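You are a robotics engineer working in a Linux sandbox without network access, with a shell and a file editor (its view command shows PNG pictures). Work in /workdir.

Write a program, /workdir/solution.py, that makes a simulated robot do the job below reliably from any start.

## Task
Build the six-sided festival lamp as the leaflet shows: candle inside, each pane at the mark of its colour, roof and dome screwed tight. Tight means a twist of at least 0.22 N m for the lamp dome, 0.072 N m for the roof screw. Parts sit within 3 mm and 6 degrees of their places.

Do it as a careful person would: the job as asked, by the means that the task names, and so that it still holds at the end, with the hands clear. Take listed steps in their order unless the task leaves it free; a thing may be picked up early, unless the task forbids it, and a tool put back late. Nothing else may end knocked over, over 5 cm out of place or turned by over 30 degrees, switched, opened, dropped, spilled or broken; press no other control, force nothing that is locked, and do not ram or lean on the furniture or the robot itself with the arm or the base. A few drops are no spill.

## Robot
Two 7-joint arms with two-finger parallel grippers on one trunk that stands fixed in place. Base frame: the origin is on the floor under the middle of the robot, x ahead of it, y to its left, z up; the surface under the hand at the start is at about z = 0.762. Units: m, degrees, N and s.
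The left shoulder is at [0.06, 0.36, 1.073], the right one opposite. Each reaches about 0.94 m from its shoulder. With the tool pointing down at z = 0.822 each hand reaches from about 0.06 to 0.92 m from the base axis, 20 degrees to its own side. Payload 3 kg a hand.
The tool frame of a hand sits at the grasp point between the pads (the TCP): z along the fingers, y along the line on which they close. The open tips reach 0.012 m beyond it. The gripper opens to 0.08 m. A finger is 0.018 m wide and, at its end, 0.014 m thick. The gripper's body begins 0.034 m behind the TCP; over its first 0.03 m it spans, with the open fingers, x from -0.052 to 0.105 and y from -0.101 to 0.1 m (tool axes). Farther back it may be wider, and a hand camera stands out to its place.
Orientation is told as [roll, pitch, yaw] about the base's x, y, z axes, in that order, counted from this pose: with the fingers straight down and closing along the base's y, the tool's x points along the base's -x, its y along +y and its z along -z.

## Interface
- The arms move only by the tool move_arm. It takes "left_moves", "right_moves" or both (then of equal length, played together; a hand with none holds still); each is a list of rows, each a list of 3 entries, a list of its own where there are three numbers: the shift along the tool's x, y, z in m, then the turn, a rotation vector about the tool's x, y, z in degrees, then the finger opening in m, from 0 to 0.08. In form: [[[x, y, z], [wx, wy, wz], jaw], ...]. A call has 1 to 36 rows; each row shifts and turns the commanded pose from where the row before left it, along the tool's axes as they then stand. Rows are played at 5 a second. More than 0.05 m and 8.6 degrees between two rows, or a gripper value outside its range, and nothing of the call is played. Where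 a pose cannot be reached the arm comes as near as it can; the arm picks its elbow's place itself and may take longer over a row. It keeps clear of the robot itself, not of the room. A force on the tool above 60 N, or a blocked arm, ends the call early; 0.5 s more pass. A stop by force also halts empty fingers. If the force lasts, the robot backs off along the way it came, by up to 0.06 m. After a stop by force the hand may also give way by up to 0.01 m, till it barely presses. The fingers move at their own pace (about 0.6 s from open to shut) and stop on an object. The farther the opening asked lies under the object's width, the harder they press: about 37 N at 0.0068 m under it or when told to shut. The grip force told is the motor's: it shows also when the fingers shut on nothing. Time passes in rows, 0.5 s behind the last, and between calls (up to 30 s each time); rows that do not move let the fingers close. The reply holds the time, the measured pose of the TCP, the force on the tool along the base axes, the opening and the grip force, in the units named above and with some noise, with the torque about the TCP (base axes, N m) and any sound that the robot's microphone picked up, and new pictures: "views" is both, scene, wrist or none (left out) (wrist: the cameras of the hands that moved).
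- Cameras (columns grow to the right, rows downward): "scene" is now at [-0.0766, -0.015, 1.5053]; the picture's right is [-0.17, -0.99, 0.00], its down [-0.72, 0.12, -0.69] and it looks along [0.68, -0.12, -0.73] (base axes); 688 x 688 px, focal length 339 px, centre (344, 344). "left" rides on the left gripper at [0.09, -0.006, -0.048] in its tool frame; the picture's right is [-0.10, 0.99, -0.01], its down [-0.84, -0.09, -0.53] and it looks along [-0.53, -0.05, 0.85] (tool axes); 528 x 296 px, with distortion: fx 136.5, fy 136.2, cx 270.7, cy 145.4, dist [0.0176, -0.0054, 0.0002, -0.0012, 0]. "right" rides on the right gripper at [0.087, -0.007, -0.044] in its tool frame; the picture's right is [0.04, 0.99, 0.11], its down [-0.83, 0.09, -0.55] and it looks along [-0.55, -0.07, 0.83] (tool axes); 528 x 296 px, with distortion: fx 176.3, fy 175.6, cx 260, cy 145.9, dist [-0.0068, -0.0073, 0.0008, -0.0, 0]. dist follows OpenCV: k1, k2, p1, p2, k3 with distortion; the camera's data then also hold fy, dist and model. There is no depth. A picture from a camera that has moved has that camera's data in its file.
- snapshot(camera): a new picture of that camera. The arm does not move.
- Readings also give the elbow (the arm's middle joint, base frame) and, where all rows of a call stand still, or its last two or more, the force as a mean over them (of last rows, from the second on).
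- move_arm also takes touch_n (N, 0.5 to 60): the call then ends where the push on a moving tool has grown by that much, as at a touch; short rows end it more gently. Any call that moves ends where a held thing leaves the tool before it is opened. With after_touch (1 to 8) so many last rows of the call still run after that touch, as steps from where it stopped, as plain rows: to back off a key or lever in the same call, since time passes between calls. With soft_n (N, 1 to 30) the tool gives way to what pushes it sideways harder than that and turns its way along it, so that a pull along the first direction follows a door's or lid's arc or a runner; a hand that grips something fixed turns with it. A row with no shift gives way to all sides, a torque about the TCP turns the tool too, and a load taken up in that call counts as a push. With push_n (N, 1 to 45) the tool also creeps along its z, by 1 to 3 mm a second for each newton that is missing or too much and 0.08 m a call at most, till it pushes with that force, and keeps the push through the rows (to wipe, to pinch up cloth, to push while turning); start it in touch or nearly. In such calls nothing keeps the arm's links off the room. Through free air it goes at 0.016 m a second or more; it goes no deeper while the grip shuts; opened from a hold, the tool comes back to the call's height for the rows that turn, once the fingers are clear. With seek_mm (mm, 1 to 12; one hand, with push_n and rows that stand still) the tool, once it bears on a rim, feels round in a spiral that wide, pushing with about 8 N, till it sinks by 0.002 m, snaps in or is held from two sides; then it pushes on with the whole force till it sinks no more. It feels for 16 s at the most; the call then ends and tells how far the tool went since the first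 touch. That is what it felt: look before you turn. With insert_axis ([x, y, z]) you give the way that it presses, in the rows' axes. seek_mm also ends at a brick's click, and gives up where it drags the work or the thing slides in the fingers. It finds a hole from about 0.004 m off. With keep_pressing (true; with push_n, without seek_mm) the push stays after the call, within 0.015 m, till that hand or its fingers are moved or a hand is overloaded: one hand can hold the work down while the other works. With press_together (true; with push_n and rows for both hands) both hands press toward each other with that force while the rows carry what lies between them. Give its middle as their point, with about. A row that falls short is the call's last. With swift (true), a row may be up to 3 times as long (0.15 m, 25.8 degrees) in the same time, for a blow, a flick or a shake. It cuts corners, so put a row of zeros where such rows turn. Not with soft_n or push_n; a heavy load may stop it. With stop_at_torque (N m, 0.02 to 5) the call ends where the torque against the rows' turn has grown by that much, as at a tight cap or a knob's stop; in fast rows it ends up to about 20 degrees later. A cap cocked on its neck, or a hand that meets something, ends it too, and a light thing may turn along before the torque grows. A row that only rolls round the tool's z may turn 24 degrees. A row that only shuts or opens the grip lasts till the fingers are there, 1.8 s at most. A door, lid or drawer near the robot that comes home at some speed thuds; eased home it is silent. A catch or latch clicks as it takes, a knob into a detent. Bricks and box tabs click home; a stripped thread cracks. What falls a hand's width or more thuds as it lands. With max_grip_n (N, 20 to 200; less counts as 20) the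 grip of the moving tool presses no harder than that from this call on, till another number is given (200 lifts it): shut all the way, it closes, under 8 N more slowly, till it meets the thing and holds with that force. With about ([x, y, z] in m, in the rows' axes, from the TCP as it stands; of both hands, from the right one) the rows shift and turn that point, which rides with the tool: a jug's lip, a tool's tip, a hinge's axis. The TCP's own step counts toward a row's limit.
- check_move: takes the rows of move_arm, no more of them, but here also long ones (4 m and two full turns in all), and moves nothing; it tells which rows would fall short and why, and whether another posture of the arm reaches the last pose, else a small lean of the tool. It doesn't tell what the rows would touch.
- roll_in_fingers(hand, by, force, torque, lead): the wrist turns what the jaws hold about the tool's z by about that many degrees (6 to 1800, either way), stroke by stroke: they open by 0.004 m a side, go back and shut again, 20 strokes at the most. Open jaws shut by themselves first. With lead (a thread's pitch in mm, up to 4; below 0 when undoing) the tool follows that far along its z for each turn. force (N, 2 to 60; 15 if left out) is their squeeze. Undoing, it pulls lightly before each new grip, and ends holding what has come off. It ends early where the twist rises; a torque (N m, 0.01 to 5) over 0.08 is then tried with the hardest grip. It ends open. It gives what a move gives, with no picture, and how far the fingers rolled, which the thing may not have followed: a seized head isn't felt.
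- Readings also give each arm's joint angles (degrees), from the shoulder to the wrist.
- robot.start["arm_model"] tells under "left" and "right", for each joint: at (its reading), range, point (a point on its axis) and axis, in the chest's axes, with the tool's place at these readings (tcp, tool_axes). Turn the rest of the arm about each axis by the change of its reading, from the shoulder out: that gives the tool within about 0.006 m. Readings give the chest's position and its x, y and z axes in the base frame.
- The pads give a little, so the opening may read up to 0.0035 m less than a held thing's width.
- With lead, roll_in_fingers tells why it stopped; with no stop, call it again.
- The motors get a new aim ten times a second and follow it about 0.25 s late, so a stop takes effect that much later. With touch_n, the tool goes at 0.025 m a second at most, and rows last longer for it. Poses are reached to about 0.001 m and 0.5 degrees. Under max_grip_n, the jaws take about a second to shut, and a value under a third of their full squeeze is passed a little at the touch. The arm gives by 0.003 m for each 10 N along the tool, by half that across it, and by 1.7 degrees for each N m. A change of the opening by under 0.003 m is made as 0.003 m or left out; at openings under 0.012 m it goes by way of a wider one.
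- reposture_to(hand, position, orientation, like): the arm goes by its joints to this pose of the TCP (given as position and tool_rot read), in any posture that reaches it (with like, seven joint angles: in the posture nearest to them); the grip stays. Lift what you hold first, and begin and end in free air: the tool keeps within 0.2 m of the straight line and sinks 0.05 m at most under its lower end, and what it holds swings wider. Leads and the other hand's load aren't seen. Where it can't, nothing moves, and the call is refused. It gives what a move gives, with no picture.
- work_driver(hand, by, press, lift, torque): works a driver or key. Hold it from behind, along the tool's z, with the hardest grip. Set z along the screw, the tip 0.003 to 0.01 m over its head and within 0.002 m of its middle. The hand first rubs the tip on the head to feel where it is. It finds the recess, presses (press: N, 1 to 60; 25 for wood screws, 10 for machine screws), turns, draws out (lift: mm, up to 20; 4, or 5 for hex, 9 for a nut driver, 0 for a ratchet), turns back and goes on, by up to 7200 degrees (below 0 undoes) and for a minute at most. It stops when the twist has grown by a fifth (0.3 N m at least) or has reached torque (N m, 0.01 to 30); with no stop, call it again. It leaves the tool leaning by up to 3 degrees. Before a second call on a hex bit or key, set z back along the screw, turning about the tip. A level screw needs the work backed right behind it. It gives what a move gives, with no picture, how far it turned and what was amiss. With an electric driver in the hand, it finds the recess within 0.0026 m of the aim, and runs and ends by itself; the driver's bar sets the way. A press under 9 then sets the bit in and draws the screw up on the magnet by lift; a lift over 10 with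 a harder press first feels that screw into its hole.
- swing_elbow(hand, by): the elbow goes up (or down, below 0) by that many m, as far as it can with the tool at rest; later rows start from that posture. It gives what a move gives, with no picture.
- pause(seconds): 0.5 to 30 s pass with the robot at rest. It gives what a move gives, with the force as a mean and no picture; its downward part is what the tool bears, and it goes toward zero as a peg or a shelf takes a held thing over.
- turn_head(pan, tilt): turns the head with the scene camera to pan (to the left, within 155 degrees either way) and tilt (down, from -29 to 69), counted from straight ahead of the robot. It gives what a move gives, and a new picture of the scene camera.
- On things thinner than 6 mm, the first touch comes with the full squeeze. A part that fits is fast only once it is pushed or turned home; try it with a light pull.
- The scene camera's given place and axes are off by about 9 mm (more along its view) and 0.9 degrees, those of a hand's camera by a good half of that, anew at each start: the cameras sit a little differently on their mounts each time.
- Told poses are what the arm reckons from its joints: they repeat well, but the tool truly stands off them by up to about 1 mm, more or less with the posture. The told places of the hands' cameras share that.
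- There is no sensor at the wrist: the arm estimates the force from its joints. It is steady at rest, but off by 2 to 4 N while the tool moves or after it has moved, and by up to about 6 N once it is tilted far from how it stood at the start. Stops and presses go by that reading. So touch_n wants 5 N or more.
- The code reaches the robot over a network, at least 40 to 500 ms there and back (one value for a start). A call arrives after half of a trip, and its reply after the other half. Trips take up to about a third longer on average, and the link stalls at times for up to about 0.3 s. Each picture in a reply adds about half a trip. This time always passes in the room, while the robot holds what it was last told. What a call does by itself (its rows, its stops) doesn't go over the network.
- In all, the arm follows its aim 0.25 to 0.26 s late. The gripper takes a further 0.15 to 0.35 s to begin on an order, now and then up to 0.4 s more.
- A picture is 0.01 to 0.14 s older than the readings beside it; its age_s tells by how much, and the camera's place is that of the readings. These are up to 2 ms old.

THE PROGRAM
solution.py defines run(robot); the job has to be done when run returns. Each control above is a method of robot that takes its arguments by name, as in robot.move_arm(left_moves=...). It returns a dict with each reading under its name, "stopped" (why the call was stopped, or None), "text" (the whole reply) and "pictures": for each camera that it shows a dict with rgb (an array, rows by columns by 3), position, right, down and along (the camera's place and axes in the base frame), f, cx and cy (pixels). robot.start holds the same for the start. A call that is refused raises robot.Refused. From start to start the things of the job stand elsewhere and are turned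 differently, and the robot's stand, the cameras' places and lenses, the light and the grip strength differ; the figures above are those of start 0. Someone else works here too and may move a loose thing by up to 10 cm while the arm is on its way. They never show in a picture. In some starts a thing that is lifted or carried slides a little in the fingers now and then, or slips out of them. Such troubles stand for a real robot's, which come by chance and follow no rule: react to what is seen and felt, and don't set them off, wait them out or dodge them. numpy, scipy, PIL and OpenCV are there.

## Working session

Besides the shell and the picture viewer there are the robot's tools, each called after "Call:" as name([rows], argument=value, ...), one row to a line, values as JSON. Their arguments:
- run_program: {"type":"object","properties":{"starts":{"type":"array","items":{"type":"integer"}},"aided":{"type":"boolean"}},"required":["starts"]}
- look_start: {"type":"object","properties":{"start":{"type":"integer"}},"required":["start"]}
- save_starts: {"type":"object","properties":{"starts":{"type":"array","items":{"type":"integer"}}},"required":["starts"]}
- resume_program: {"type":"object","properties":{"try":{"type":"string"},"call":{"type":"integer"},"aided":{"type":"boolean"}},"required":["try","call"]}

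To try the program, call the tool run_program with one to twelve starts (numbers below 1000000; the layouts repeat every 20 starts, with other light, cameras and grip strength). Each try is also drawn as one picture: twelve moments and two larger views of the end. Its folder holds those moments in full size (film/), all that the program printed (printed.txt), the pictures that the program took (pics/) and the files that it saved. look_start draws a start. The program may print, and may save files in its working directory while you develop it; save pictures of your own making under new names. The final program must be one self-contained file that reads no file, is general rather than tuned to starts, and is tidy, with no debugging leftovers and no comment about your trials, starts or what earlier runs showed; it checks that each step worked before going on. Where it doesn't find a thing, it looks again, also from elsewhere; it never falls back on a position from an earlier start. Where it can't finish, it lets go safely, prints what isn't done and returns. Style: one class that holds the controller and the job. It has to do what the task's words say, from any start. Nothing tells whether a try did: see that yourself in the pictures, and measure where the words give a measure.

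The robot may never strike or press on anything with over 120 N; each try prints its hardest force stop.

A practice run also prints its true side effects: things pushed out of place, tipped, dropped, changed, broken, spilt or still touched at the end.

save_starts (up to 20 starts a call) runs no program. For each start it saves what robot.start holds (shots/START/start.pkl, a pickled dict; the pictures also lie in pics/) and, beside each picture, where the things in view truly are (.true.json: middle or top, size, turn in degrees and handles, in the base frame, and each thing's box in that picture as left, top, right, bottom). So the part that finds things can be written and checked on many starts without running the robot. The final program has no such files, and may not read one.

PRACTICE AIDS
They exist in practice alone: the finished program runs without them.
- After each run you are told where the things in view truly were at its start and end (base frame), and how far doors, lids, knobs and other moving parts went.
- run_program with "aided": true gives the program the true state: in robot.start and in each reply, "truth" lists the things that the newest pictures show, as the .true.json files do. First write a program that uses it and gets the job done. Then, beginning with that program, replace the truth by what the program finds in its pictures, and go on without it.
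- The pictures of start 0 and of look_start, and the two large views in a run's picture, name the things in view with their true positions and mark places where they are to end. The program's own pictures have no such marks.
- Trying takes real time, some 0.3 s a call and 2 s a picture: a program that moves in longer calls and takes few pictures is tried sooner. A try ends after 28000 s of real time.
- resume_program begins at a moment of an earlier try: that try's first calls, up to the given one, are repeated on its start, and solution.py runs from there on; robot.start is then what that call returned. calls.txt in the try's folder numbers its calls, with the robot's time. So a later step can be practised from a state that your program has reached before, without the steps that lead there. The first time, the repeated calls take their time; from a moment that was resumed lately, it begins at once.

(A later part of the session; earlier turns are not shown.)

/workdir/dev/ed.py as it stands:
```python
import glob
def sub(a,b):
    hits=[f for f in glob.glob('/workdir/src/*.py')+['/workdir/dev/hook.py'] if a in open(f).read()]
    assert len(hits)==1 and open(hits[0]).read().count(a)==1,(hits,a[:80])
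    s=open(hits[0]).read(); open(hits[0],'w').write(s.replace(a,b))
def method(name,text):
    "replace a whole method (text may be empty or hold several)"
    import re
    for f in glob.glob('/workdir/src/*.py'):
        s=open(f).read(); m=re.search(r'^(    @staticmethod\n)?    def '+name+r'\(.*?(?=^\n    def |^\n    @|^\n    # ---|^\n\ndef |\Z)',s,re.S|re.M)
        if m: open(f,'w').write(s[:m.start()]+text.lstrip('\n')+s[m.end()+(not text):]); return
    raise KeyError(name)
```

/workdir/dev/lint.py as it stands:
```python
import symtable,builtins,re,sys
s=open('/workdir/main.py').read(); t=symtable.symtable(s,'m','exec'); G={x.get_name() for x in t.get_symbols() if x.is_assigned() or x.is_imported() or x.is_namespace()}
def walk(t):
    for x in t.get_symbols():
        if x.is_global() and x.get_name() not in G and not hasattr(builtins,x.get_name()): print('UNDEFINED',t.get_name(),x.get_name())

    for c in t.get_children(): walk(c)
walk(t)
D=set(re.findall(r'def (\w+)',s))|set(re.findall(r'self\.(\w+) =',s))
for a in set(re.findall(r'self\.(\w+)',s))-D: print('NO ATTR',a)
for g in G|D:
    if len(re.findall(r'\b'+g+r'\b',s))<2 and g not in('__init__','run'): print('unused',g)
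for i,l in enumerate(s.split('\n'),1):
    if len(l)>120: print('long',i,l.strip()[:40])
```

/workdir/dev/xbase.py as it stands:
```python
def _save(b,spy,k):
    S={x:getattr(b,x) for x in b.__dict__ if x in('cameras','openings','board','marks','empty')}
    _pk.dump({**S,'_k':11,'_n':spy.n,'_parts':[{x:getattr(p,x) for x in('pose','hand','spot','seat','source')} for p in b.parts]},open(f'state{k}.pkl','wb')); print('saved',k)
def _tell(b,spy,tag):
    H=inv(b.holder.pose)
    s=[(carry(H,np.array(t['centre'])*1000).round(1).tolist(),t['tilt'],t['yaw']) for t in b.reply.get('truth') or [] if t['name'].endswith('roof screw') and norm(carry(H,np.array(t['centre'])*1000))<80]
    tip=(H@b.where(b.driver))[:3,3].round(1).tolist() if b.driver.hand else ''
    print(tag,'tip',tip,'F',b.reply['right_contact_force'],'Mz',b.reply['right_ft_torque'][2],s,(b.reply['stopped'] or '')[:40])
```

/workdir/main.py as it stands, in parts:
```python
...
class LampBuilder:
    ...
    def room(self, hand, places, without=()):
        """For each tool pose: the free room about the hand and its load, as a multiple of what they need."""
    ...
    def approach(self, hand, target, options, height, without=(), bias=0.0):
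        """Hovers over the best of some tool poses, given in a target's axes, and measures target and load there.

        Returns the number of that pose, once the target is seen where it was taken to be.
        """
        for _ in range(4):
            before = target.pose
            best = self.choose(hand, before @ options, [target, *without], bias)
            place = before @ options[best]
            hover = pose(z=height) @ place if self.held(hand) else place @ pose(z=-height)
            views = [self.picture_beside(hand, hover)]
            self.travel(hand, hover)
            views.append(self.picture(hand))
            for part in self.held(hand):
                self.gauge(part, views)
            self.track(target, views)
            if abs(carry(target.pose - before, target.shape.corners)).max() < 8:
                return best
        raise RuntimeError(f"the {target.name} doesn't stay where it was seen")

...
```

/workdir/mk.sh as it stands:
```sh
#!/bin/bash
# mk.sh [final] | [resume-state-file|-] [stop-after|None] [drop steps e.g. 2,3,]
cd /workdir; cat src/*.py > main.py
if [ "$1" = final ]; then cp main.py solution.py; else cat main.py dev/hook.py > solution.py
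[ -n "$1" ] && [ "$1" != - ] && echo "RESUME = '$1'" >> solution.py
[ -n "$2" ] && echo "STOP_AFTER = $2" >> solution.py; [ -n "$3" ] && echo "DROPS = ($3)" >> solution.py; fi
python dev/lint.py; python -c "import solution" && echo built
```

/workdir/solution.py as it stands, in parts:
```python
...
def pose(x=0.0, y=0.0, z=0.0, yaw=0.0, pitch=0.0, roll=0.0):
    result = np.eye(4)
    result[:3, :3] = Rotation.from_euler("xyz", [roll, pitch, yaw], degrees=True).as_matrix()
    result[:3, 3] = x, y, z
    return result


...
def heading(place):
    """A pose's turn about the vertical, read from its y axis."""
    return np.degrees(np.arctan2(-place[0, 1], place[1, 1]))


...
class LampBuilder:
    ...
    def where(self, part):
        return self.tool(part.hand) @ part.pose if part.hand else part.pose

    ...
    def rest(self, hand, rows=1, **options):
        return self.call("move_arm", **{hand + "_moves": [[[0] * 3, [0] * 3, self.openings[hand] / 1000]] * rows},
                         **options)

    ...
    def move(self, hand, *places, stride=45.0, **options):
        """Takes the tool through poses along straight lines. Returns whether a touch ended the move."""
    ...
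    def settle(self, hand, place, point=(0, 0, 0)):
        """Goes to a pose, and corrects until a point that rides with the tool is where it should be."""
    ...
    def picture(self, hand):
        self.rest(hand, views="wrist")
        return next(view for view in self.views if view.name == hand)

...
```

View /workdir/runs/037_start11/film.png

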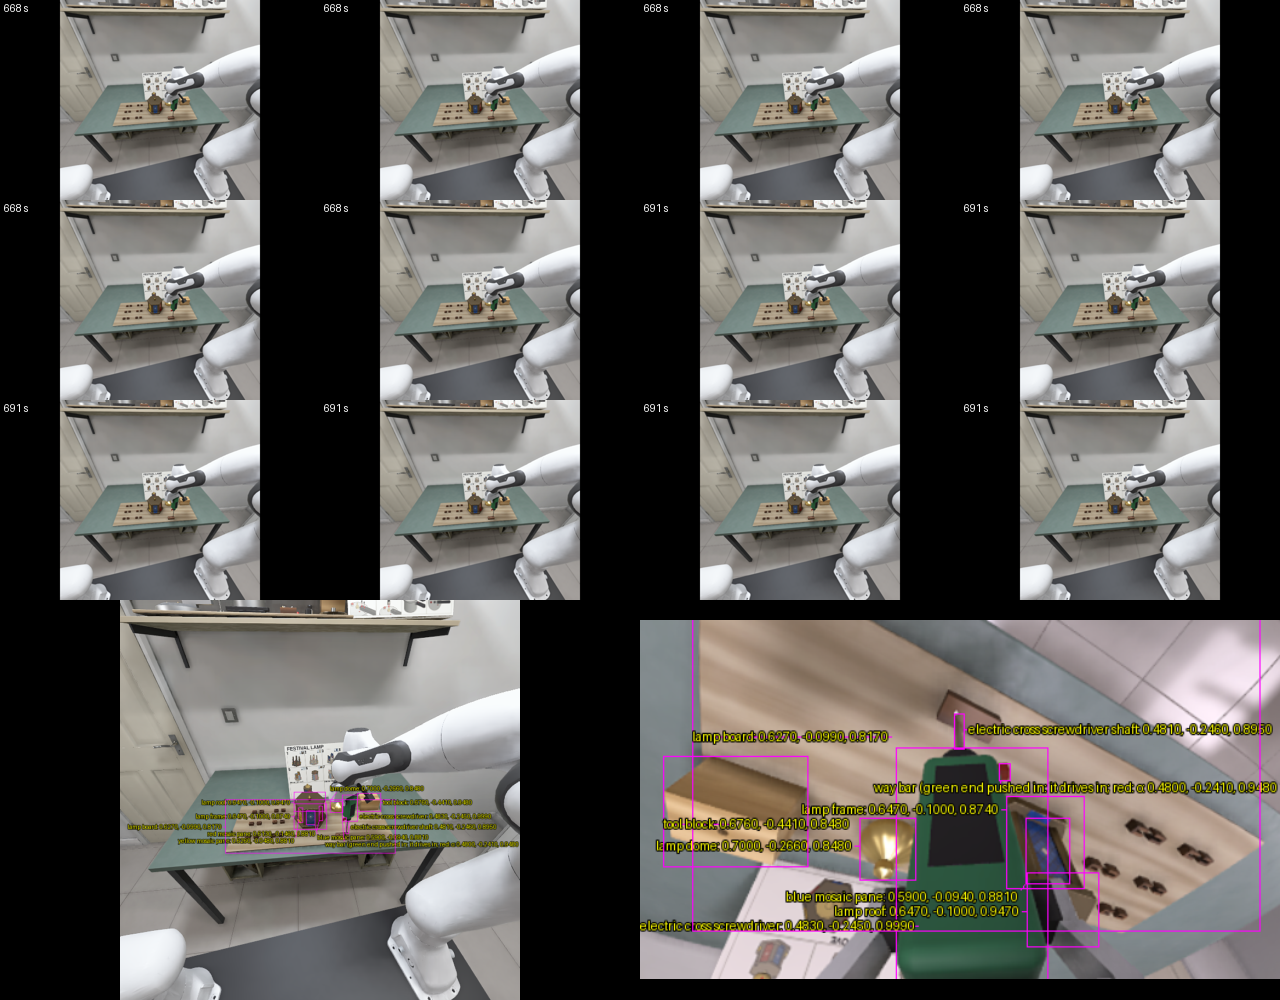

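```bash
cd /workdir/dev && cat > x3.py <<'E'
def experiment(b,spy):
    h='right'; D=b.driver; H=b.holder.pose; y0=heading(inv(H)@b.where(D))
    def at(z,yaw=0,x=0,y=0,tilt=0): return H@pose(.2+x,-15.1+y,z,y0+yaw,tilt)@inv(D.pose)
    def probe(tag):
        _tell(b,spy,tag+' end'); b.settle(h,at(24),D.pose[:3,3]); b.picture(h)
        b.move(h,at(7),stride=.7,touch_n=4); _tell(b,spy,tag+' probe')
    def seat(n=7): b.rest(h,n,push_n=9); _tell(b,spy,'push')
    probe('first'); seat()
    b.move(h,*[at(z,-70*np.sin((z-8)*1.1)) for z in np.arange(8.5,20,.1)]); probe('twist'); seat()
    b.move(h,*[at(z,0,1.5*np.cos(z*8),1.5*np.sin(z*8)) for z in np.arange(9,20,.1)]); probe('orbit'); seat()
    b.move(h,*[at(z,tilt=8) for z in np.arange(9,20,.3)]); probe('tilt'); seat(30)
    b.move(h,*[at(z) for z in np.arange(9,20,.3)]); probe('long')
E
cd ..; ./mk.sh /workdir/runs/035_start11/state50.pkl 12; cat dev/xbase.py dev/x3.py >> solution.py
```

```text
unused checked
built
```

Call:
resume_program(try="035_start11", call=352, aided=true)

```text
start 11: the program ran to its end; ended at 795 s after 38 calls; force stops 0; side effects: mosaic tools power is still touched; picture: runs/038_start11/film.png
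truly, at the start (base frame, m): blue mosaic pane middle [0.746, 0.042, 0.865], turned -98.0 degrees; red mosaic pane middle [0.557, 0.079, 0.865], turned -8.0 degrees; yellow mosaic pane middle [0.62, 0.075, 0.865], turned 124.0 degrees; blue mosaic pane middle [0.638, 0.192, 0.865], turned 159.0 degrees; red mosaic pane middle [0.744, 0.183, 0.865], turned -14.0 degrees; yellow mosaic pane middle [0.541, 0.199, 0.865], turned -6.0 degrees; battery candle middle [0.575, -0.275, 0.861], turned -114.0 degrees; lamp roof middle [0.512, -0.365, 0.831], turned -111.0 degrees; roof screw middle [0.471, -0.216, 0.819], turned -121.0 degrees; lamp dome middle [0.701, -0.267, 0.848], turned -55.0 degrees; electric cross screwdriver middle [0.678, -0.441, 0.972], turned -96.0 degrees; way bar (green end pushed in: it drives in; red: o middle [0.673, -0.44, 0.921], slid to 0.005 (shut -0.005, open 0.005); electric cross screwdriver shaft middle [0.677, -0.441, 0.868], turned to 0.0 degrees (shut 0.0, open 360.0); tool block middle [0.677, -0.441, 0.848], turned -96.0 degrees; lamp frame middle [0.648, -0.101, 0.874], turned -96.0 degrees; lamp board middle [0.628, -0.099, 0.817], turned -96.0 degrees
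truly, at the end (base frame, m): red mosaic pane middle [0.613, -0.146, 0.881], turned 143.0 degrees; blue mosaic pane middle [0.591, -0.094, 0.881], turned 83.0 degrees; red mosaic pane middle [0.682, -0.055, 0.881], turned -37.0 degrees; yellow mosaic pane middle [0.626, -0.048, 0.881], turned 23.0 degrees; lamp roof middle [0.648, -0.1, 0.947], turned -97.0 degrees; lamp dome middle [0.701, -0.267, 0.848], turned -55.0 degrees; electric cross screwdriver middle [0.486, -0.245, 0.978], turned -157.0 degrees; way bar (green end pushed in: it drives in; red: o middle [0.484, -0.24, 0.928], slid to 0.005 (shut -0.005, open 0.005); electric cross screwdriver shaft middle [0.486, -0.245, 0.874], turned to -971.7 degrees (shut 0.0, open 360.0); lamp frame middle [0.648, -0.1, 0.874], turned -97.0 degrees; lamp board middle [0.628, -0.099, 0.817], turned -96.0 degrees; tool block middle [0.676, -0.441, 0.848], turned -96.0 degrees; festival lamp leaflet middle [0.921, -0.227, 0.947], turned -92.0 degrees
truly, parts that move: way bar (green end pushed in: it drives in; red: o slides from -5 (shut) to 5 (open) mm: 5 at the start, 5 to 5 on the way, 5 at the end; electric cross screwdriver shaft turns from 0 (shut) to 360 (open) degrees: 0 at the start, -971.7 to 0 on the way, -971.7 at the end
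[352] first end tip [-0.3, -14.8, 19.7] F [-0.2, -0.8, -1.5] Mz -0.09 [] 
[356] first probe tip [0.6, -14.6, 10.9] F [-0.3, -1.1, -0.5] Mz -0.02 [] stopped in row 22 (right hand): the forc
[357] push tip [0.8, -14.7, 10.6] F [-2.3, 0.1, 6.8] Mz 0.0 [] 
[361] twist end tip [0.5, -16.3, 16.9] F [0.3, -0.2, -2.1] Mz 0.06 [] 
[367] twist probe tip [0.9, -14.7, 13.3] F [1.8, -1.0, -1.9] Mz 0.13 [] stopped in row 19 (right hand): the forc
[368] push tip [0.8, -14.9, 10.5] F [1.6, -0.7, 6.8] Mz 0.08 [] 
[372] orbit end tip [-1.0, -14.0, 17.3] F [0.7, -1.3, -1.1] Mz 0.07 [] 
[377] orbit probe tip [1.5, -15.2, 11.5] F [-0.4, -1.1, 0.3] Mz 0.23 [] stopped in row 19 (right hand): the forc
[378] push tip [1.0, -14.8, 10.8] F [-1.2, -1.0, 6.4] Mz 0.26 [] 
[380] tilt end tip [2.0, -16.0, 16.7] F [-1.5, -1.0, 0.7] Mz -0.02 [] 
[384] tilt probe tip [1.0, -15.0, 13.0] F [-0.2, -0.7, 0.3] Mz 0.03 [] stopped in row 18 (right hand): the forc
[385] push tip [0.9, -15.2, 9.9] F [0.9, -1.2, 6.8] Mz 0.09 [] 
[387] long end tip [-0.7, -14.7, 17.2] F [-1.0, -3.0, -0.7] Mz 0.04 [] 
[390] long probe tip [0.3, -15.1, 11.6] F [-0.8, -1.8, 0.4] Mz 0.14 [] stopped in row 22 (right hand): the forc
[390] sim 795s real 287s
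```

```bash
cd /workdir/dev && cat > x3.py <<'E'
def experiment(b,spy):
    h='right'; D=b.driver; H=b.holder.pose; y0=heading(inv(H)@b.where(D))
    def at(z,yaw=0,x=0,y=0,tilt=0): return H@pose(.2+x,-15.1+y,z,y0+yaw,tilt)@inv(D.pose)
    def probe(tag):
        b.settle(h,at(26),D.pose[:3,3]); b.picture(h)
        b.move(h,at(7),stride=.5,touch_n=3.5); _tell(b,spy,tag); return (inv(H)@b.where(D))[2,3]
    z0=probe('first')
    for i in range(4):
        b.move(h,*[at(z0+z,-70*np.sin(z*1.1)) for z in np.arange(-1.2,5,.1)]); z0=probe('twist')
    for i in range(4):
        b.move(h,*[at(z0+z,tilt=10*(-1)**i) for z in np.arange(-1,6,.3)]); z0=probe('tilt')
    for i in range(3): z0=probe('plain')
    b.settle(h,at(30),D.pose[:3,3]); b.picture(h)
E
cd ..; ./mk.sh /workdir/runs/035_start11/state50.pkl 12; cat dev/xbase.py dev/x3.py >> solution.py
```

```text
unused checked
built
```

Call:
resume_program(try="035_start11", call=352, aided=true)

```text
start 11: the program ran to its end; ended at 881 s after 68 calls; force stops 0; side effects: mosaic tools power is still touched; picture: runs/039_start11/film.png
truly, at the start (base frame, m): blue mosaic pane middle [0.746, 0.042, 0.865], turned -98.0 degrees; red mosaic pane middle [0.557, 0.079, 0.865], turned -8.0 degrees; yellow mosaic pane middle [0.62, 0.075, 0.865], turned 124.0 degrees; blue mosaic pane middle [0.638, 0.192, 0.865], turned 159.0 degrees; red mosaic pane middle [0.744, 0.183, 0.865], turned -14.0 degrees; yellow mosaic pane middle [0.541, 0.199, 0.865], turned -6.0 degrees; battery candle middle [0.575, -0.275, 0.861], turned -114.0 degrees; lamp roof middle [0.512, -0.365, 0.831], turned -111.0 degrees; roof screw middle [0.471, -0.216, 0.819], turned -121.0 degrees; lamp dome middle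 [0.701, -0.267, 0.848], turned -55.0 degrees; electric cross screwdriver middle [0.678, -0.441, 0.972], turned -96.0 degrees; way bar (green end pushed in: it drives in; red: o middle [0.673, -0.44, 0.921], slid to 0.005 (shut -0.005, open 0.005); electric cross screwdriver shaft middle [0.677, -0.441, 0.868], turned to 0.0 degrees (shut 0.0, open 360.0); tool block middle [0.677, -0.441, 0.848], turned -96.0 degrees; lamp frame middle [0.648, -0.101, 0.874], turned -96.0 degrees; lamp board middle [0.628, -0.099, 0.817], turned -96.0 degrees
truly, at the end (base frame, m): red mosaic pane middle [0.613, -0.147, 0.881], turned 143.0 degrees; blue mosaic pane middle [0.591, -0.094, 0.881], turned 83.0 degrees; red mosaic pane middle [0.682, -0.055, 0.881], turned -37.0 degrees; yellow mosaic pane middle [0.626, -0.048, 0.881], turned 23.0 degrees; lamp roof middle [0.648, -0.1, 0.947], turned -97.0 degrees; lamp dome middle [0.701, -0.267, 0.848], turned -55.0 degrees; electric cross screwdriver middle [0.486, -0.244, 0.996], turned -156.0 degrees; way bar (green end pushed in: it drives in; red: o middle [0.484, -0.24, 0.946], slid to 0.005 (shut -0.005, open 0.005); electric cross screwdriver shaft middle [0.486, -0.244, 0.892], turned to 0.0 degrees (shut 0.0, open 360.0); lamp frame middle [0.648, -0.1, 0.874], turned -97.0 degrees; lamp board middle [0.628, -0.099, 0.817], turned -96.0 degrees; tool block middle [0.676, -0.441, 0.848], turned -96.0 degrees
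truly, parts that move: way bar (green end pushed in: it drives in; red: o slides from -5 (shut) to 5 (open) mm: 5 at the start, 5 to 5 on the way, 5 at the end; electric cross screwdriver shaft turns from 0 (shut) to 360 (open) degrees: 0 at the start, 0 to 0 on the way, 0 at the end
[356] first tip [0.8, -14.7, 14.3] F [-0.7, -1.8, -0.3] Mz 0.1 [] stopped in row 28 (right hand): the forc
[362] twist tip [0.7, -15.4, 11.6] F [1.5, -1.1, -1.1] Mz 0.34 [] stopped in row 33 (right hand): the forc
[368] twist tip [0.6, -14.9, 10.8] F [-0.2, 0.3, -0.3] Mz 0.16 [] stopped in row 35 (right hand): the forc
[374] twist tip [0.5, -15.1, 11.8] F [1.2, -1.1, -0.7] Mz 0.07 [] stopped in row 33 (right hand): the forc
[380] twist tip [0.4, -15.3, 11.7] F [0.2, -1.2, 1.2] Mz 0.11 [] stopped in row 31 (right hand): the forc
[385] tilt tip [-0.2, -16.1, 16.4] F [-0.5, -1.4, 0.2] Mz 0.27 [] stopped in row 23 (right hand): the forc
[389] tilt tip [1.0, -14.9, 15.9] F [1.7, -1.2, 0.9] Mz 0.22 [] stopped in row 25 (right hand): the forc
[395] tilt tip [-2.1, -14.7, 17.7] F [0.4, -1.5, -0.5] Mz 0.05 [] stopped in row 21 (right hand): the forc
[402] tilt tip [0.6, -15.4, 14.2] F [1.0, 0.3, -2.0] Mz 0.24 [] stopped in row 26 (right hand): the forc
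[406] plain tip [0.6, -15.2, 11.8] F [-1.0, -1.2, -1.3] Mz 0.23 [] stopped in row 33 (right hand): the forc
[411] plain tip [-0.1, -13.4, 17.8] F [0.2, -1.8, -1.6] Mz 0.02 [] stopped in row 20 (right hand): the forc
[417] plain tip [0.6, -14.8, 16.2] F [1.7, -0.1, 0.2] Mz 0.14 [] stopped in row 21 (right hand): the forc
[420] sim 881s real 378s
```

```bash
cd /workdir/dev && cat > e.py <<'E'
from ed import *
sub('''            place = before @ options[best]
''','''            place = before @ options[best]
            if self.room(hand, place[None], [target, *without])[0] < -1:
                raise RuntimeError(f"there is no room for the {hand} hand at the {target.name}")
''')
E
python e.py; cd ..; ./mk.sh
```

```text
unused checked
built
```

Call:
run_program(starts=[23,25,33,21,22,29], aided=true)

```text
start 23: the program ran to its end; ended at 961 s after 399 calls; force stops 0; side effects: none; picture: runs/040_start23/film.png
truly, at the start (base frame, m): yellow mosaic pane middle [0.555, 0.1, 0.858], turned 19.0 degrees; red mosaic pane middle [0.647, 0.232, 0.858], turned -101.0 degrees; blue mosaic pane middle [0.592, 0.21, 0.858], turned -105.0 degrees; yellow mosaic pane middle [0.49, 0.22, 0.858], turned -174.0 degrees; red mosaic pane middle [0.68, 0.102, 0.858], turned 5.0 degrees; blue mosaic pane middle [0.486, 0.101, 0.858], turned 151.0 degrees; battery candle middle [0.536, -0.209, 0.854], turned -28.0 degrees; lamp roof middle [0.509, -0.346, 0.824], turned -123.0 degrees; roof screw middle [0.456, -0.2, 0.821], turned 82.0 degrees; roof screw middle [0.457, -0.23, 0.821], turned -89.0 degrees; lamp dome middle [0.692, -0.236, 0.841], turned -151.0 degrees; electric cross screwdriver middle [0.669, -0.402, 0.965], turned -89.0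 degrees; way bar (green end pushed in: it drives in; red: o middle [0.664, -0.402, 0.914], slid to 0.005 (shut -0.005, open 0.005); tool block middle [0.67, -0.401, 0.841], turned -89.0 degrees; lamp frame middle [0.599, -0.067, 0.867], turned -89.0 degrees; lamp board middle [0.579, -0.068, 0.81], turned -89.0 degrees
truly, at the end (base frame, m): yellow mosaic pane middle [0.656, -0.068, 0.874], turned 90.0 degrees; red mosaic pane middle [0.627, -0.018, 0.874], turned -30.0 degrees; blue mosaic pane middle [0.571, -0.017, 0.874], turned -150.0 degrees; yellow mosaic pane middle [0.542, -0.068, 0.874], turned 90.0 degrees; red mosaic pane middle [0.571, -0.117, 0.874], turned -31.0 degrees; blue mosaic pane middle [0.627, -0.117, 0.874], turned -150.0 degrees; battery candle middle [0.599, -0.068, 0.87], turned -30.0 degrees; lamp roof middle [0.599, -0.068, 0.94], turned -90.0 degrees; lamp dome middle [0.599, -0.068, 0.967], turned -135.0 degrees; electric cross screwdriver middle [0.667, -0.399, 0.965], turned -90.0 degrees; electric cross screwdriver shaft middle [0.669, -0.401, 0.861], turned to -3702.4 degrees (shut 0.0, open 360.0); tool block middle [0.67, -0.402, 0.841], turned -89.0 degrees
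truly, parts that move: way bar (green end pushed in: it drives in; red: o slides from -5 (shut) to 5 (open) mm: 5 at the start, 5 to 5 on the way, 5 at the end; electric cross screwdriver shaft turns from 0 (shut) to 360 (open) degrees: -0 at the start, -3702.4 to -0 on the way, -3702.4 at the end
[399] The lamp is built.
[399] sim 961s real 1273s

start 25: the program ran to its end; ended at 251 s after 109 calls; force stops 0; side effects: none; picture: runs/040_start25/film.png
truly, at the start (base frame, m): yellow mosaic pane middle [0.52, 0.245, 0.841], turned 152.0 degrees; red mosaic pane middle [0.375, 0.226, 0.841], turned -177.0 degrees; blue mosaic pane middle [0.349, 0.117, 0.841], turned 108.0 degrees; yellow mosaic pane middle [0.434, 0.216, 0.841], turned 39.0 degrees; red mosaic pane middle [0.432, 0.108, 0.841], turned -1.0 degrees; blue mosaic pane middle [0.531, 0.127, 0.841], turned 96.0 degrees; battery candle middle [0.465, -0.174, 0.837], turned -39.0 degrees; lamp roof middle [0.424, -0.357, 0.807], turned 75.0 degrees; roof screw middle [0.354, -0.198, 0.804], turned 113.0 degrees; roof screw middle [0.356, -0.228, 0.804], turned -86.0 degrees; lamp dome middle [0.569, -0.227, 0.824], turned -16.0 degrees; electric cross screwdriver middle [0.576, -0.39, 0.948], turned -86.0 degrees; way bar (green end pushed in: it drives in; red: o middle [0.571, -0.39, 0.897], slid to 0.005 (shut -0.005, open 0.005); electric cross screwdriver shaft middle [0.577, -0.389, 0.844], turned to -0.0 degrees (shut 0.0, open 360.0); tool block middle [0.577, -0.389, 0.824], turned -86.0 degrees; lamp frame middle [0.489, -0.059, 0.85], turned -86.0 degrees
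truly, at the end (base frame, m): yellow mosaic pane middle [0.433, -0.063, 0.857], turned 94.0 degrees; red mosaic pane middle [0.371, 0.251, 0.831], turned -174.0 degrees; blue mosaic pane middle [0.349, 0.117, 0.841], turned 108.0 degrees; yellow mosaic pane middle [0.365, 0.194, 0.807], turned 97.0 degrees; red mosaic pane middle [0.432, 0.108, 0.841], turned -1.0 degrees; blue mosaic pane middle [0.531, 0.127, 0.841], turned 96.0 degrees; battery candle middle [0.489, -0.059, 0.853], turned -39.0 degrees; lamp roof middle [0.424, -0.357, 0.807], turned 75.0 degrees; lamp dome middle [0.569, -0.227, 0.824], turned -16.0 degrees; electric cross screwdriver middle [0.576, -0.39, 0.948], turned -86.0 degrees; way bar (green end pushed in: it drives in; red: o middle [0.571, -0.39, 0.897], slid to 0.005 (shut -0.005, open 0.005); tool block middle [0.577, -0.389, 0.824], turned -86.0 degrees
truly, parts that move: way bar (green end pushed in: it drives in; red: o slides from -5 (shut) to 5 (open) mm: 5 at the start, 5 to 5 on the way, 5 at the end; electric cross screwdriver shaft turns from 0 (shut) to 360 (open) degrees: -0 at the start, -0 to -0 on the way, -0 at the end
[97] Trouble with pane 2: it found no way there; nothing moved
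[98] Trouble with pane 2: it found no way there; nothing moved
[99] Trouble with pane 2: it found no way there; nothing moved
[100] Trouble with pane 2: it found no way there; nothing moved
[101] Trouble with pane 2: it found no way there; nothing moved
[102] Trouble with pane 2: it found no way there; nothing moved
[109] Not done: pane 2, pane 3, pane 4, pane 5, pane 6, checking the frame, the roof, starting screw 1, starting screw 2, tightening screw 1, tightening screw 2, putting the screwdriver back, the dome, tightening the dome, checking the dome
[109] sim 251s real 263s

start 33: the program ran to its end; ended at 400 s after 205 calls; force stops 0; side effects: none; picture: runs/040_start33/film.png
truly, at the start (base frame, m): yellow mosaic pane middle [0.474, 0.273, 0.866], turned 24.0 degrees; blue mosaic pane middle [0.384, 0.136, 0.866], turned 32.0 degrees; red mosaic pane middle [0.382, 0.262, 0.866], turned -161.0 degrees; yellow mosaic pane middle [0.473, 0.145, 0.866], turned -12.0 degrees; blue mosaic pane middle [0.563, 0.154, 0.866], turned -146.0 degrees; red mosaic pane middle [0.569, 0.266, 0.866], turned 169.0 degrees; battery candle middle [0.434, -0.182, 0.862], turned -148.0 degrees; lamp roof middle [0.394, -0.328, 0.832], turned 148.0 degrees; lamp dome middle [0.628, -0.224, 0.849], turned -99.0 degrees; electric cross screwdriver middle [0.606, -0.351, 0.973], turned -84.0 degrees; way bar (green end pushed in: it drives in; red: o middle [0.602, -0.351, 0.922], slid to 0.005 (shut -0.005, open 0.005); tool block middle [0.607, -0.349, 0.849], turned -84.0 degrees; lamp frame middle [0.51, -0.022, 0.875], turned -84.0 degrees; festival lamp leaflet middle [0.813, -0.015, 0.947], turned -87.0 degrees; lamp board middle [0.49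, -0.024, 0.818], turned -84.0 degrees
truly, at the end (base frame, m): yellow mosaic pane middle [0.453, -0.028, 0.882], turned -84.0 degrees; blue mosaic pane middle [0.533, 0.03, 0.882], turned 155.0 degrees; red mosaic pane middle [0.383, 0.261, 0.866], turned -161.0 degrees; yellow mosaic pane middle [0.567, -0.016, 0.882], turned -84.0 degrees; blue mosaic pane middle [0.487, -0.074, 0.882], turned -24.0 degrees; red mosaic pane middle [0.569, 0.266, 0.866], turned 169.0 degrees; battery candle middle [0.511, -0.023, 0.878], turned -148.0 degrees; lamp roof middle [0.394, -0.328, 0.832], turned 148.0 degrees; lamp dome middle [0.628, -0.224, 0.849], turned -99.0 degrees; electric cross screwdriver middle [0.606, -0.351, 0.973], turned -84.0 degrees; way bar (green end pushed in: it drives in; red: o middle [0.602, -0.351, 0.922], slid to 0.005 (shut -0.005, open 0.005)
truly, parts that move: way bar (green end pushed in: it drives in; red: o slides from -5 (shut) to 5 (open) mm: 5 at the start, 5 to 5 on the way, 5 at the end; electric cross screwdriver shaft turns from 0 (shut) to 360 (open) degrees: -0 at the start, -0 to -0 on the way, -0 at the end
[159] Trouble with pane 4: it found no way there; nothing moved
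[160] Trouble with pane 4: it found no way there; nothing moved
[193] Trouble with pane 5: it found no way there; nothing moved
[194] Trouble with pane 5: it found no way there; nothing moved
[195] Trouble with pane 5: it found no way there; nothing moved
[196] Trouble with pane 5: it found no way there; nothing moved
[197] Trouble with pane 5: it found no way there; nothing moved
[198] Trouble with pane 5: it found no way there; nothing moved
[205] Not done: pane 5, pane 6, checking the frame, the roof, starting screw 1, starting screw 2, tightening screw 1, tightening screw 2, putting the screwdriver back, the dome, tightening the dome, checking the dome
[205] sim 400s real 500s

start 21: the program ran to its end; ended at 907 s after 402 calls; force stops 0; side effects: none; picture: runs/040_start21/film.png
truly, at the start (base frame, m): blue mosaic pane middle [0.727, 0.238, 0.798], turned 178.0 degrees; yellow mosaic pane middle [0.52, 0.126, 0.798], turned 78.0 degrees; red mosaic pane middle [0.643, 0.123, 0.798], turned -3.0 degrees; blue mosaic pane middle [0.726, 0.118, 0.798], turned 146.0 degrees; yellow mosaic pane middle [0.561, 0.238, 0.798], turned 162.0 degrees; red mosaic pane middle [0.637, 0.239, 0.798], turned -91.0 degrees; battery candle middle [0.589, -0.2, 0.794], turned 171.0 degrees; lamp roof middle [0.56, -0.351, 0.764], turned -39.0 degrees; roof screw middle [0.508, -0.18, 0.761], turned -91.0 degrees; roof screw middle [0.508, -0.21, 0.761], turned -91.0 degrees; lamp dome middle [0.731, -0.244, 0.781], turned -8.0 degrees; electric cross screwdriver middle [0.715, -0.388, 0.905], turned -91.0 degrees; way bar (green end pushed in: it drives in; red: o middle [0.71, -0.388, 0.854], slid to 0.005 (shut -0.005, open 0.005); tool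 block middle [0.716, -0.387, 0.781], turned -91.0 degrees; lamp frame middle [0.654, -0.052, 0.807], turned -91.0 degrees; lamp board middle [0.634, -0.051, 0.75], turned -91.0 degrees
truly, at the end (base frame, m): blue mosaic pane middle [0.711, -0.053, 0.814], turned -91.0 degrees; yellow mosaic pane middle [0.625, -0.1, 0.814], turned 149.0 degrees; red mosaic pane middle [0.681, -0.102, 0.814], turned 29.0 degrees; blue mosaic pane middle [0.597, -0.05, 0.814], turned 89.0 degrees; yellow mosaic pane middle [0.683, -0.002, 0.814], turned 149.0 degrees; red mosaic pane middle [0.627, -0.001, 0.814], turned -151.0 degrees; battery candle middle [0.655, -0.052, 0.81], turned 171.0 degrees; lamp roof middle [0.655, -0.051, 0.88], turned -91.0 degrees; lamp dome middle [0.655, -0.051, 0.907], turned -16.0 degrees; electric cross screwdriver middle [0.714, -0.385, 0.905], turned -92.0 degrees; way bar (green end pushed in: it drives in; red: o middle [0.71, -0.386, 0.854], slid to 0.005 (shut -0.005, open 0.005)
truly, parts that move: way bar (green end pushed in: it drives in; red: o slides from -5 (shut) to 5 (open) mm: 5 at the start, 5 to 5 on the way, 5 at the end; electric cross screwdriver shaft turns from 0 (shut) to 360 (open) degrees: -0 at the start, -3605.1 to -0 on the way, -3605.1 at the end
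[402] The lamp is built.
[402] sim 907s real 1201s

start 22: the program ran to its end; ended at 961 s after 400 calls; force stops 0; side effects: none; picture: runs/040_start22/film.png
truly, at the start (base frame, m): red mosaic pane middle [0.475, 0.093, 0.849], turned -5.0 degrees; blue mosaic pane middle [0.573, 0.205, 0.849], turned 170.0 degrees; yellow mosaic pane middle [0.421, 0.085, 0.849], turned 84.0 degrees; red mosaic pane middle [0.576, 0.077, 0.849], turned -172.0 degrees; blue mosaic pane middle [0.417, 0.215, 0.849], turned -153.0 degrees; yellow mosaic pane middle [0.488, 0.209, 0.849], turned 95.0 degrees; battery candle middle [0.389, -0.241, 0.845], turned -44.0 degrees; lamp roof middle [0.373, -0.348, 0.816], turned 41.0 degrees; roof screw middle [0.338, -0.199, 0.813], turned 125.0 degrees; roof screw middle [0.335, -0.229, 0.813], turned -96.0 degrees; lamp dome middle [0.53, -0.263, 0.832], turned 142.0 degrees; electric cross screwdriver middle [0.524, -0.425, 0.956], turned -96.0 degrees; way bar (green end pushed in: it drives in; red: o middle [0.519, -0.425, 0.906], slid to 0.005 (shut -0.005, open 0.005); tool block middle [0.525, -0.425, 0.832], turned -96.0 degrees; lamp frame middle [0.496, -0.085, 0.858], turned -96.0 degrees; lamp board middle [0.476, -0.083, 0.801], turned -96.0 degrees
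truly, at the end (base frame, m): red mosaic pane middle [0.543, -0.109, 0.865], turned 68.0 degrees; blue mosaic pane middle [0.535, -0.052, 0.865], turned -52.0 degrees; yellow mosaic pane middle [0.498, -0.143, 0.865], turned 8.0 degrees; red mosaic pane middle [0.436, -0.065, 0.865], turned -112.0 degrees; blue mosaic pane middle [0.445, -0.122, 0.865], turned -52.0 degrees; yellow mosaic pane middle [0.481, -0.03, 0.865], turned -172.0 degrees; battery candle middle [0.49, -0.088, 0.861], turned -60.0 degrees; lamp roof middle [0.49, -0.086, 0.932], turned 68.0 degrees; lamp dome middle [0.49, -0.086, 0.958], turned 113.0 degrees; electric cross screwdriver middle [0.523, -0.421, 0.956], turned -97.0 degrees; way bar (green end pushed in: it drives in; red: o middle [0.519, -0.422, 0.906], slid to 0.005 (shut -0.005, open 0.005); electric cross screwdriver shaft middle [0.524, -0.424, 0.852], turned to -3621.1 degrees (shut 0.0, open 360.0); tool block middle [0.525, -0.424, 0.832], turned -96.0 degrees
truly, parts that move: way bar (green end pushed in: it drives in; red: o slides from -5 (shut) to 5 (open) mm: 5 at the start, 5 to 5 on the way, 5 at the end; electric cross screwdriver shaft turns from 0 (shut) to 360 (open) degrees: -0 at the start, -3621.1 to -0 on the way, -3621.1 at the end
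[400] The lamp is built.
[400] sim 961s real 1339s

start 29: the program ran to its end; ended at 933 s after 408 calls; force stops 0; side effects: none; picture: runs/040_start29/film.png
truly, at the start (base frame, m): yellow mosaic pane middle [0.63, 0.082, 0.806], turned -7.0 degrees; blue mosaic pane middle [0.462, 0.099, 0.806], turned 25.0 degrees; red mosaic pane middle [0.527, -0.006, 0.806], turned 93.0 degrees; yellow mosaic pane middle [0.632, -0.036, 0.806], turned 30.0 degrees; blue mosaic pane middle [0.552, 0.091, 0.806], turned -17.0 degrees; red mosaic pane middle [0.452, -0.021, 0.806], turned -29.0 degrees; battery candle middle [0.442, -0.338, 0.802], turned 87.0 degrees; lamp roof middle [0.409, -0.509, 0.772], turned 144.0 degrees; roof screw middle [0.392, -0.317, 0.769], turned 101.0 degrees; roof screw middle [0.39, -0.347, 0.769], turned -118.0 degrees; lamp dome middle [0.567, -0.414, 0.789], turned -165.0 degrees; electric cross screwdriver middle [0.583, -0.539, 0.913], turned -95.0 degrees; way bar (green end pushed in: it drives in; red: o middle [0.579, -0.538, 0.862], slid to 0.005 (shut -0.005, open 0.005); electric cross screwdriver shaft middle [0.584, -0.539, 0.809], turned to -0.0 degrees (shut 0.0, open 360.0); tool block middle [0.585, -0.538, 0.789], turned -95.0 degrees; lamp frame middle [0.548, -0.199, 0.815], turned -95.0 degrees
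truly, at the end (base frame, m): yellow mosaic pane middle [0.605, -0.204, 0.822], turned 85.0 degrees; blue mosaic pane middle [0.516, -0.245, 0.822], turned 145.0 degrees; red mosaic pane middle [0.523, -0.146, 0.822], turned -155.0 degrees; yellow mosaic pane middle [0.491, -0.194, 0.822], turned -95.0 degrees; blue mosaic pane middle [0.581, -0.151, 0.822], turned -35.0 degrees; red mosaic pane middle [0.572, -0.25, 0.822], turned 25.0 degrees; battery candle middle [0.549, -0.199, 0.818], turned 85.0 degrees; lamp roof middle [0.548, -0.199, 0.888], turned 84.0 degrees; roof screw middle [0.554, -0.133, 0.877], turned 98.0 degrees; roof screw middle [0.542, -0.264, 0.877], turned -131.0 degrees; lamp dome middle [0.548, -0.199, 0.915], turned -81.0 degrees; electric cross screwdriver middle [0.583, -0.535, 0.913], turned -96.0 degrees; way bar (green end pushed in: it drives in; red: o middle [0.578, -0.536, 0.862], slid to 0.005 (shut -0.005, open 0.005); electric cross screwdriver shaft middle [0.584, -0.538, 0.809], turned to -3749.0 degrees (shut 0.0, open 360.0); tool block middle [0.585, -0.538, 0.789], turned -95.0 degrees
truly, parts that move: way bar (green end pushed in: it drives in; red: o slides from -5 (shut) to 5 (open) mm: 5 at the start, 5 to 5 on the way, 5 at the end; electric cross screwdriver shaft turns from 0 (shut) to 360 (open) degrees: -0 at the start, -3749 to -0 on the way, -3749 at the end
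[408] The lamp is built.
[408] sim 933s real 1262s
```

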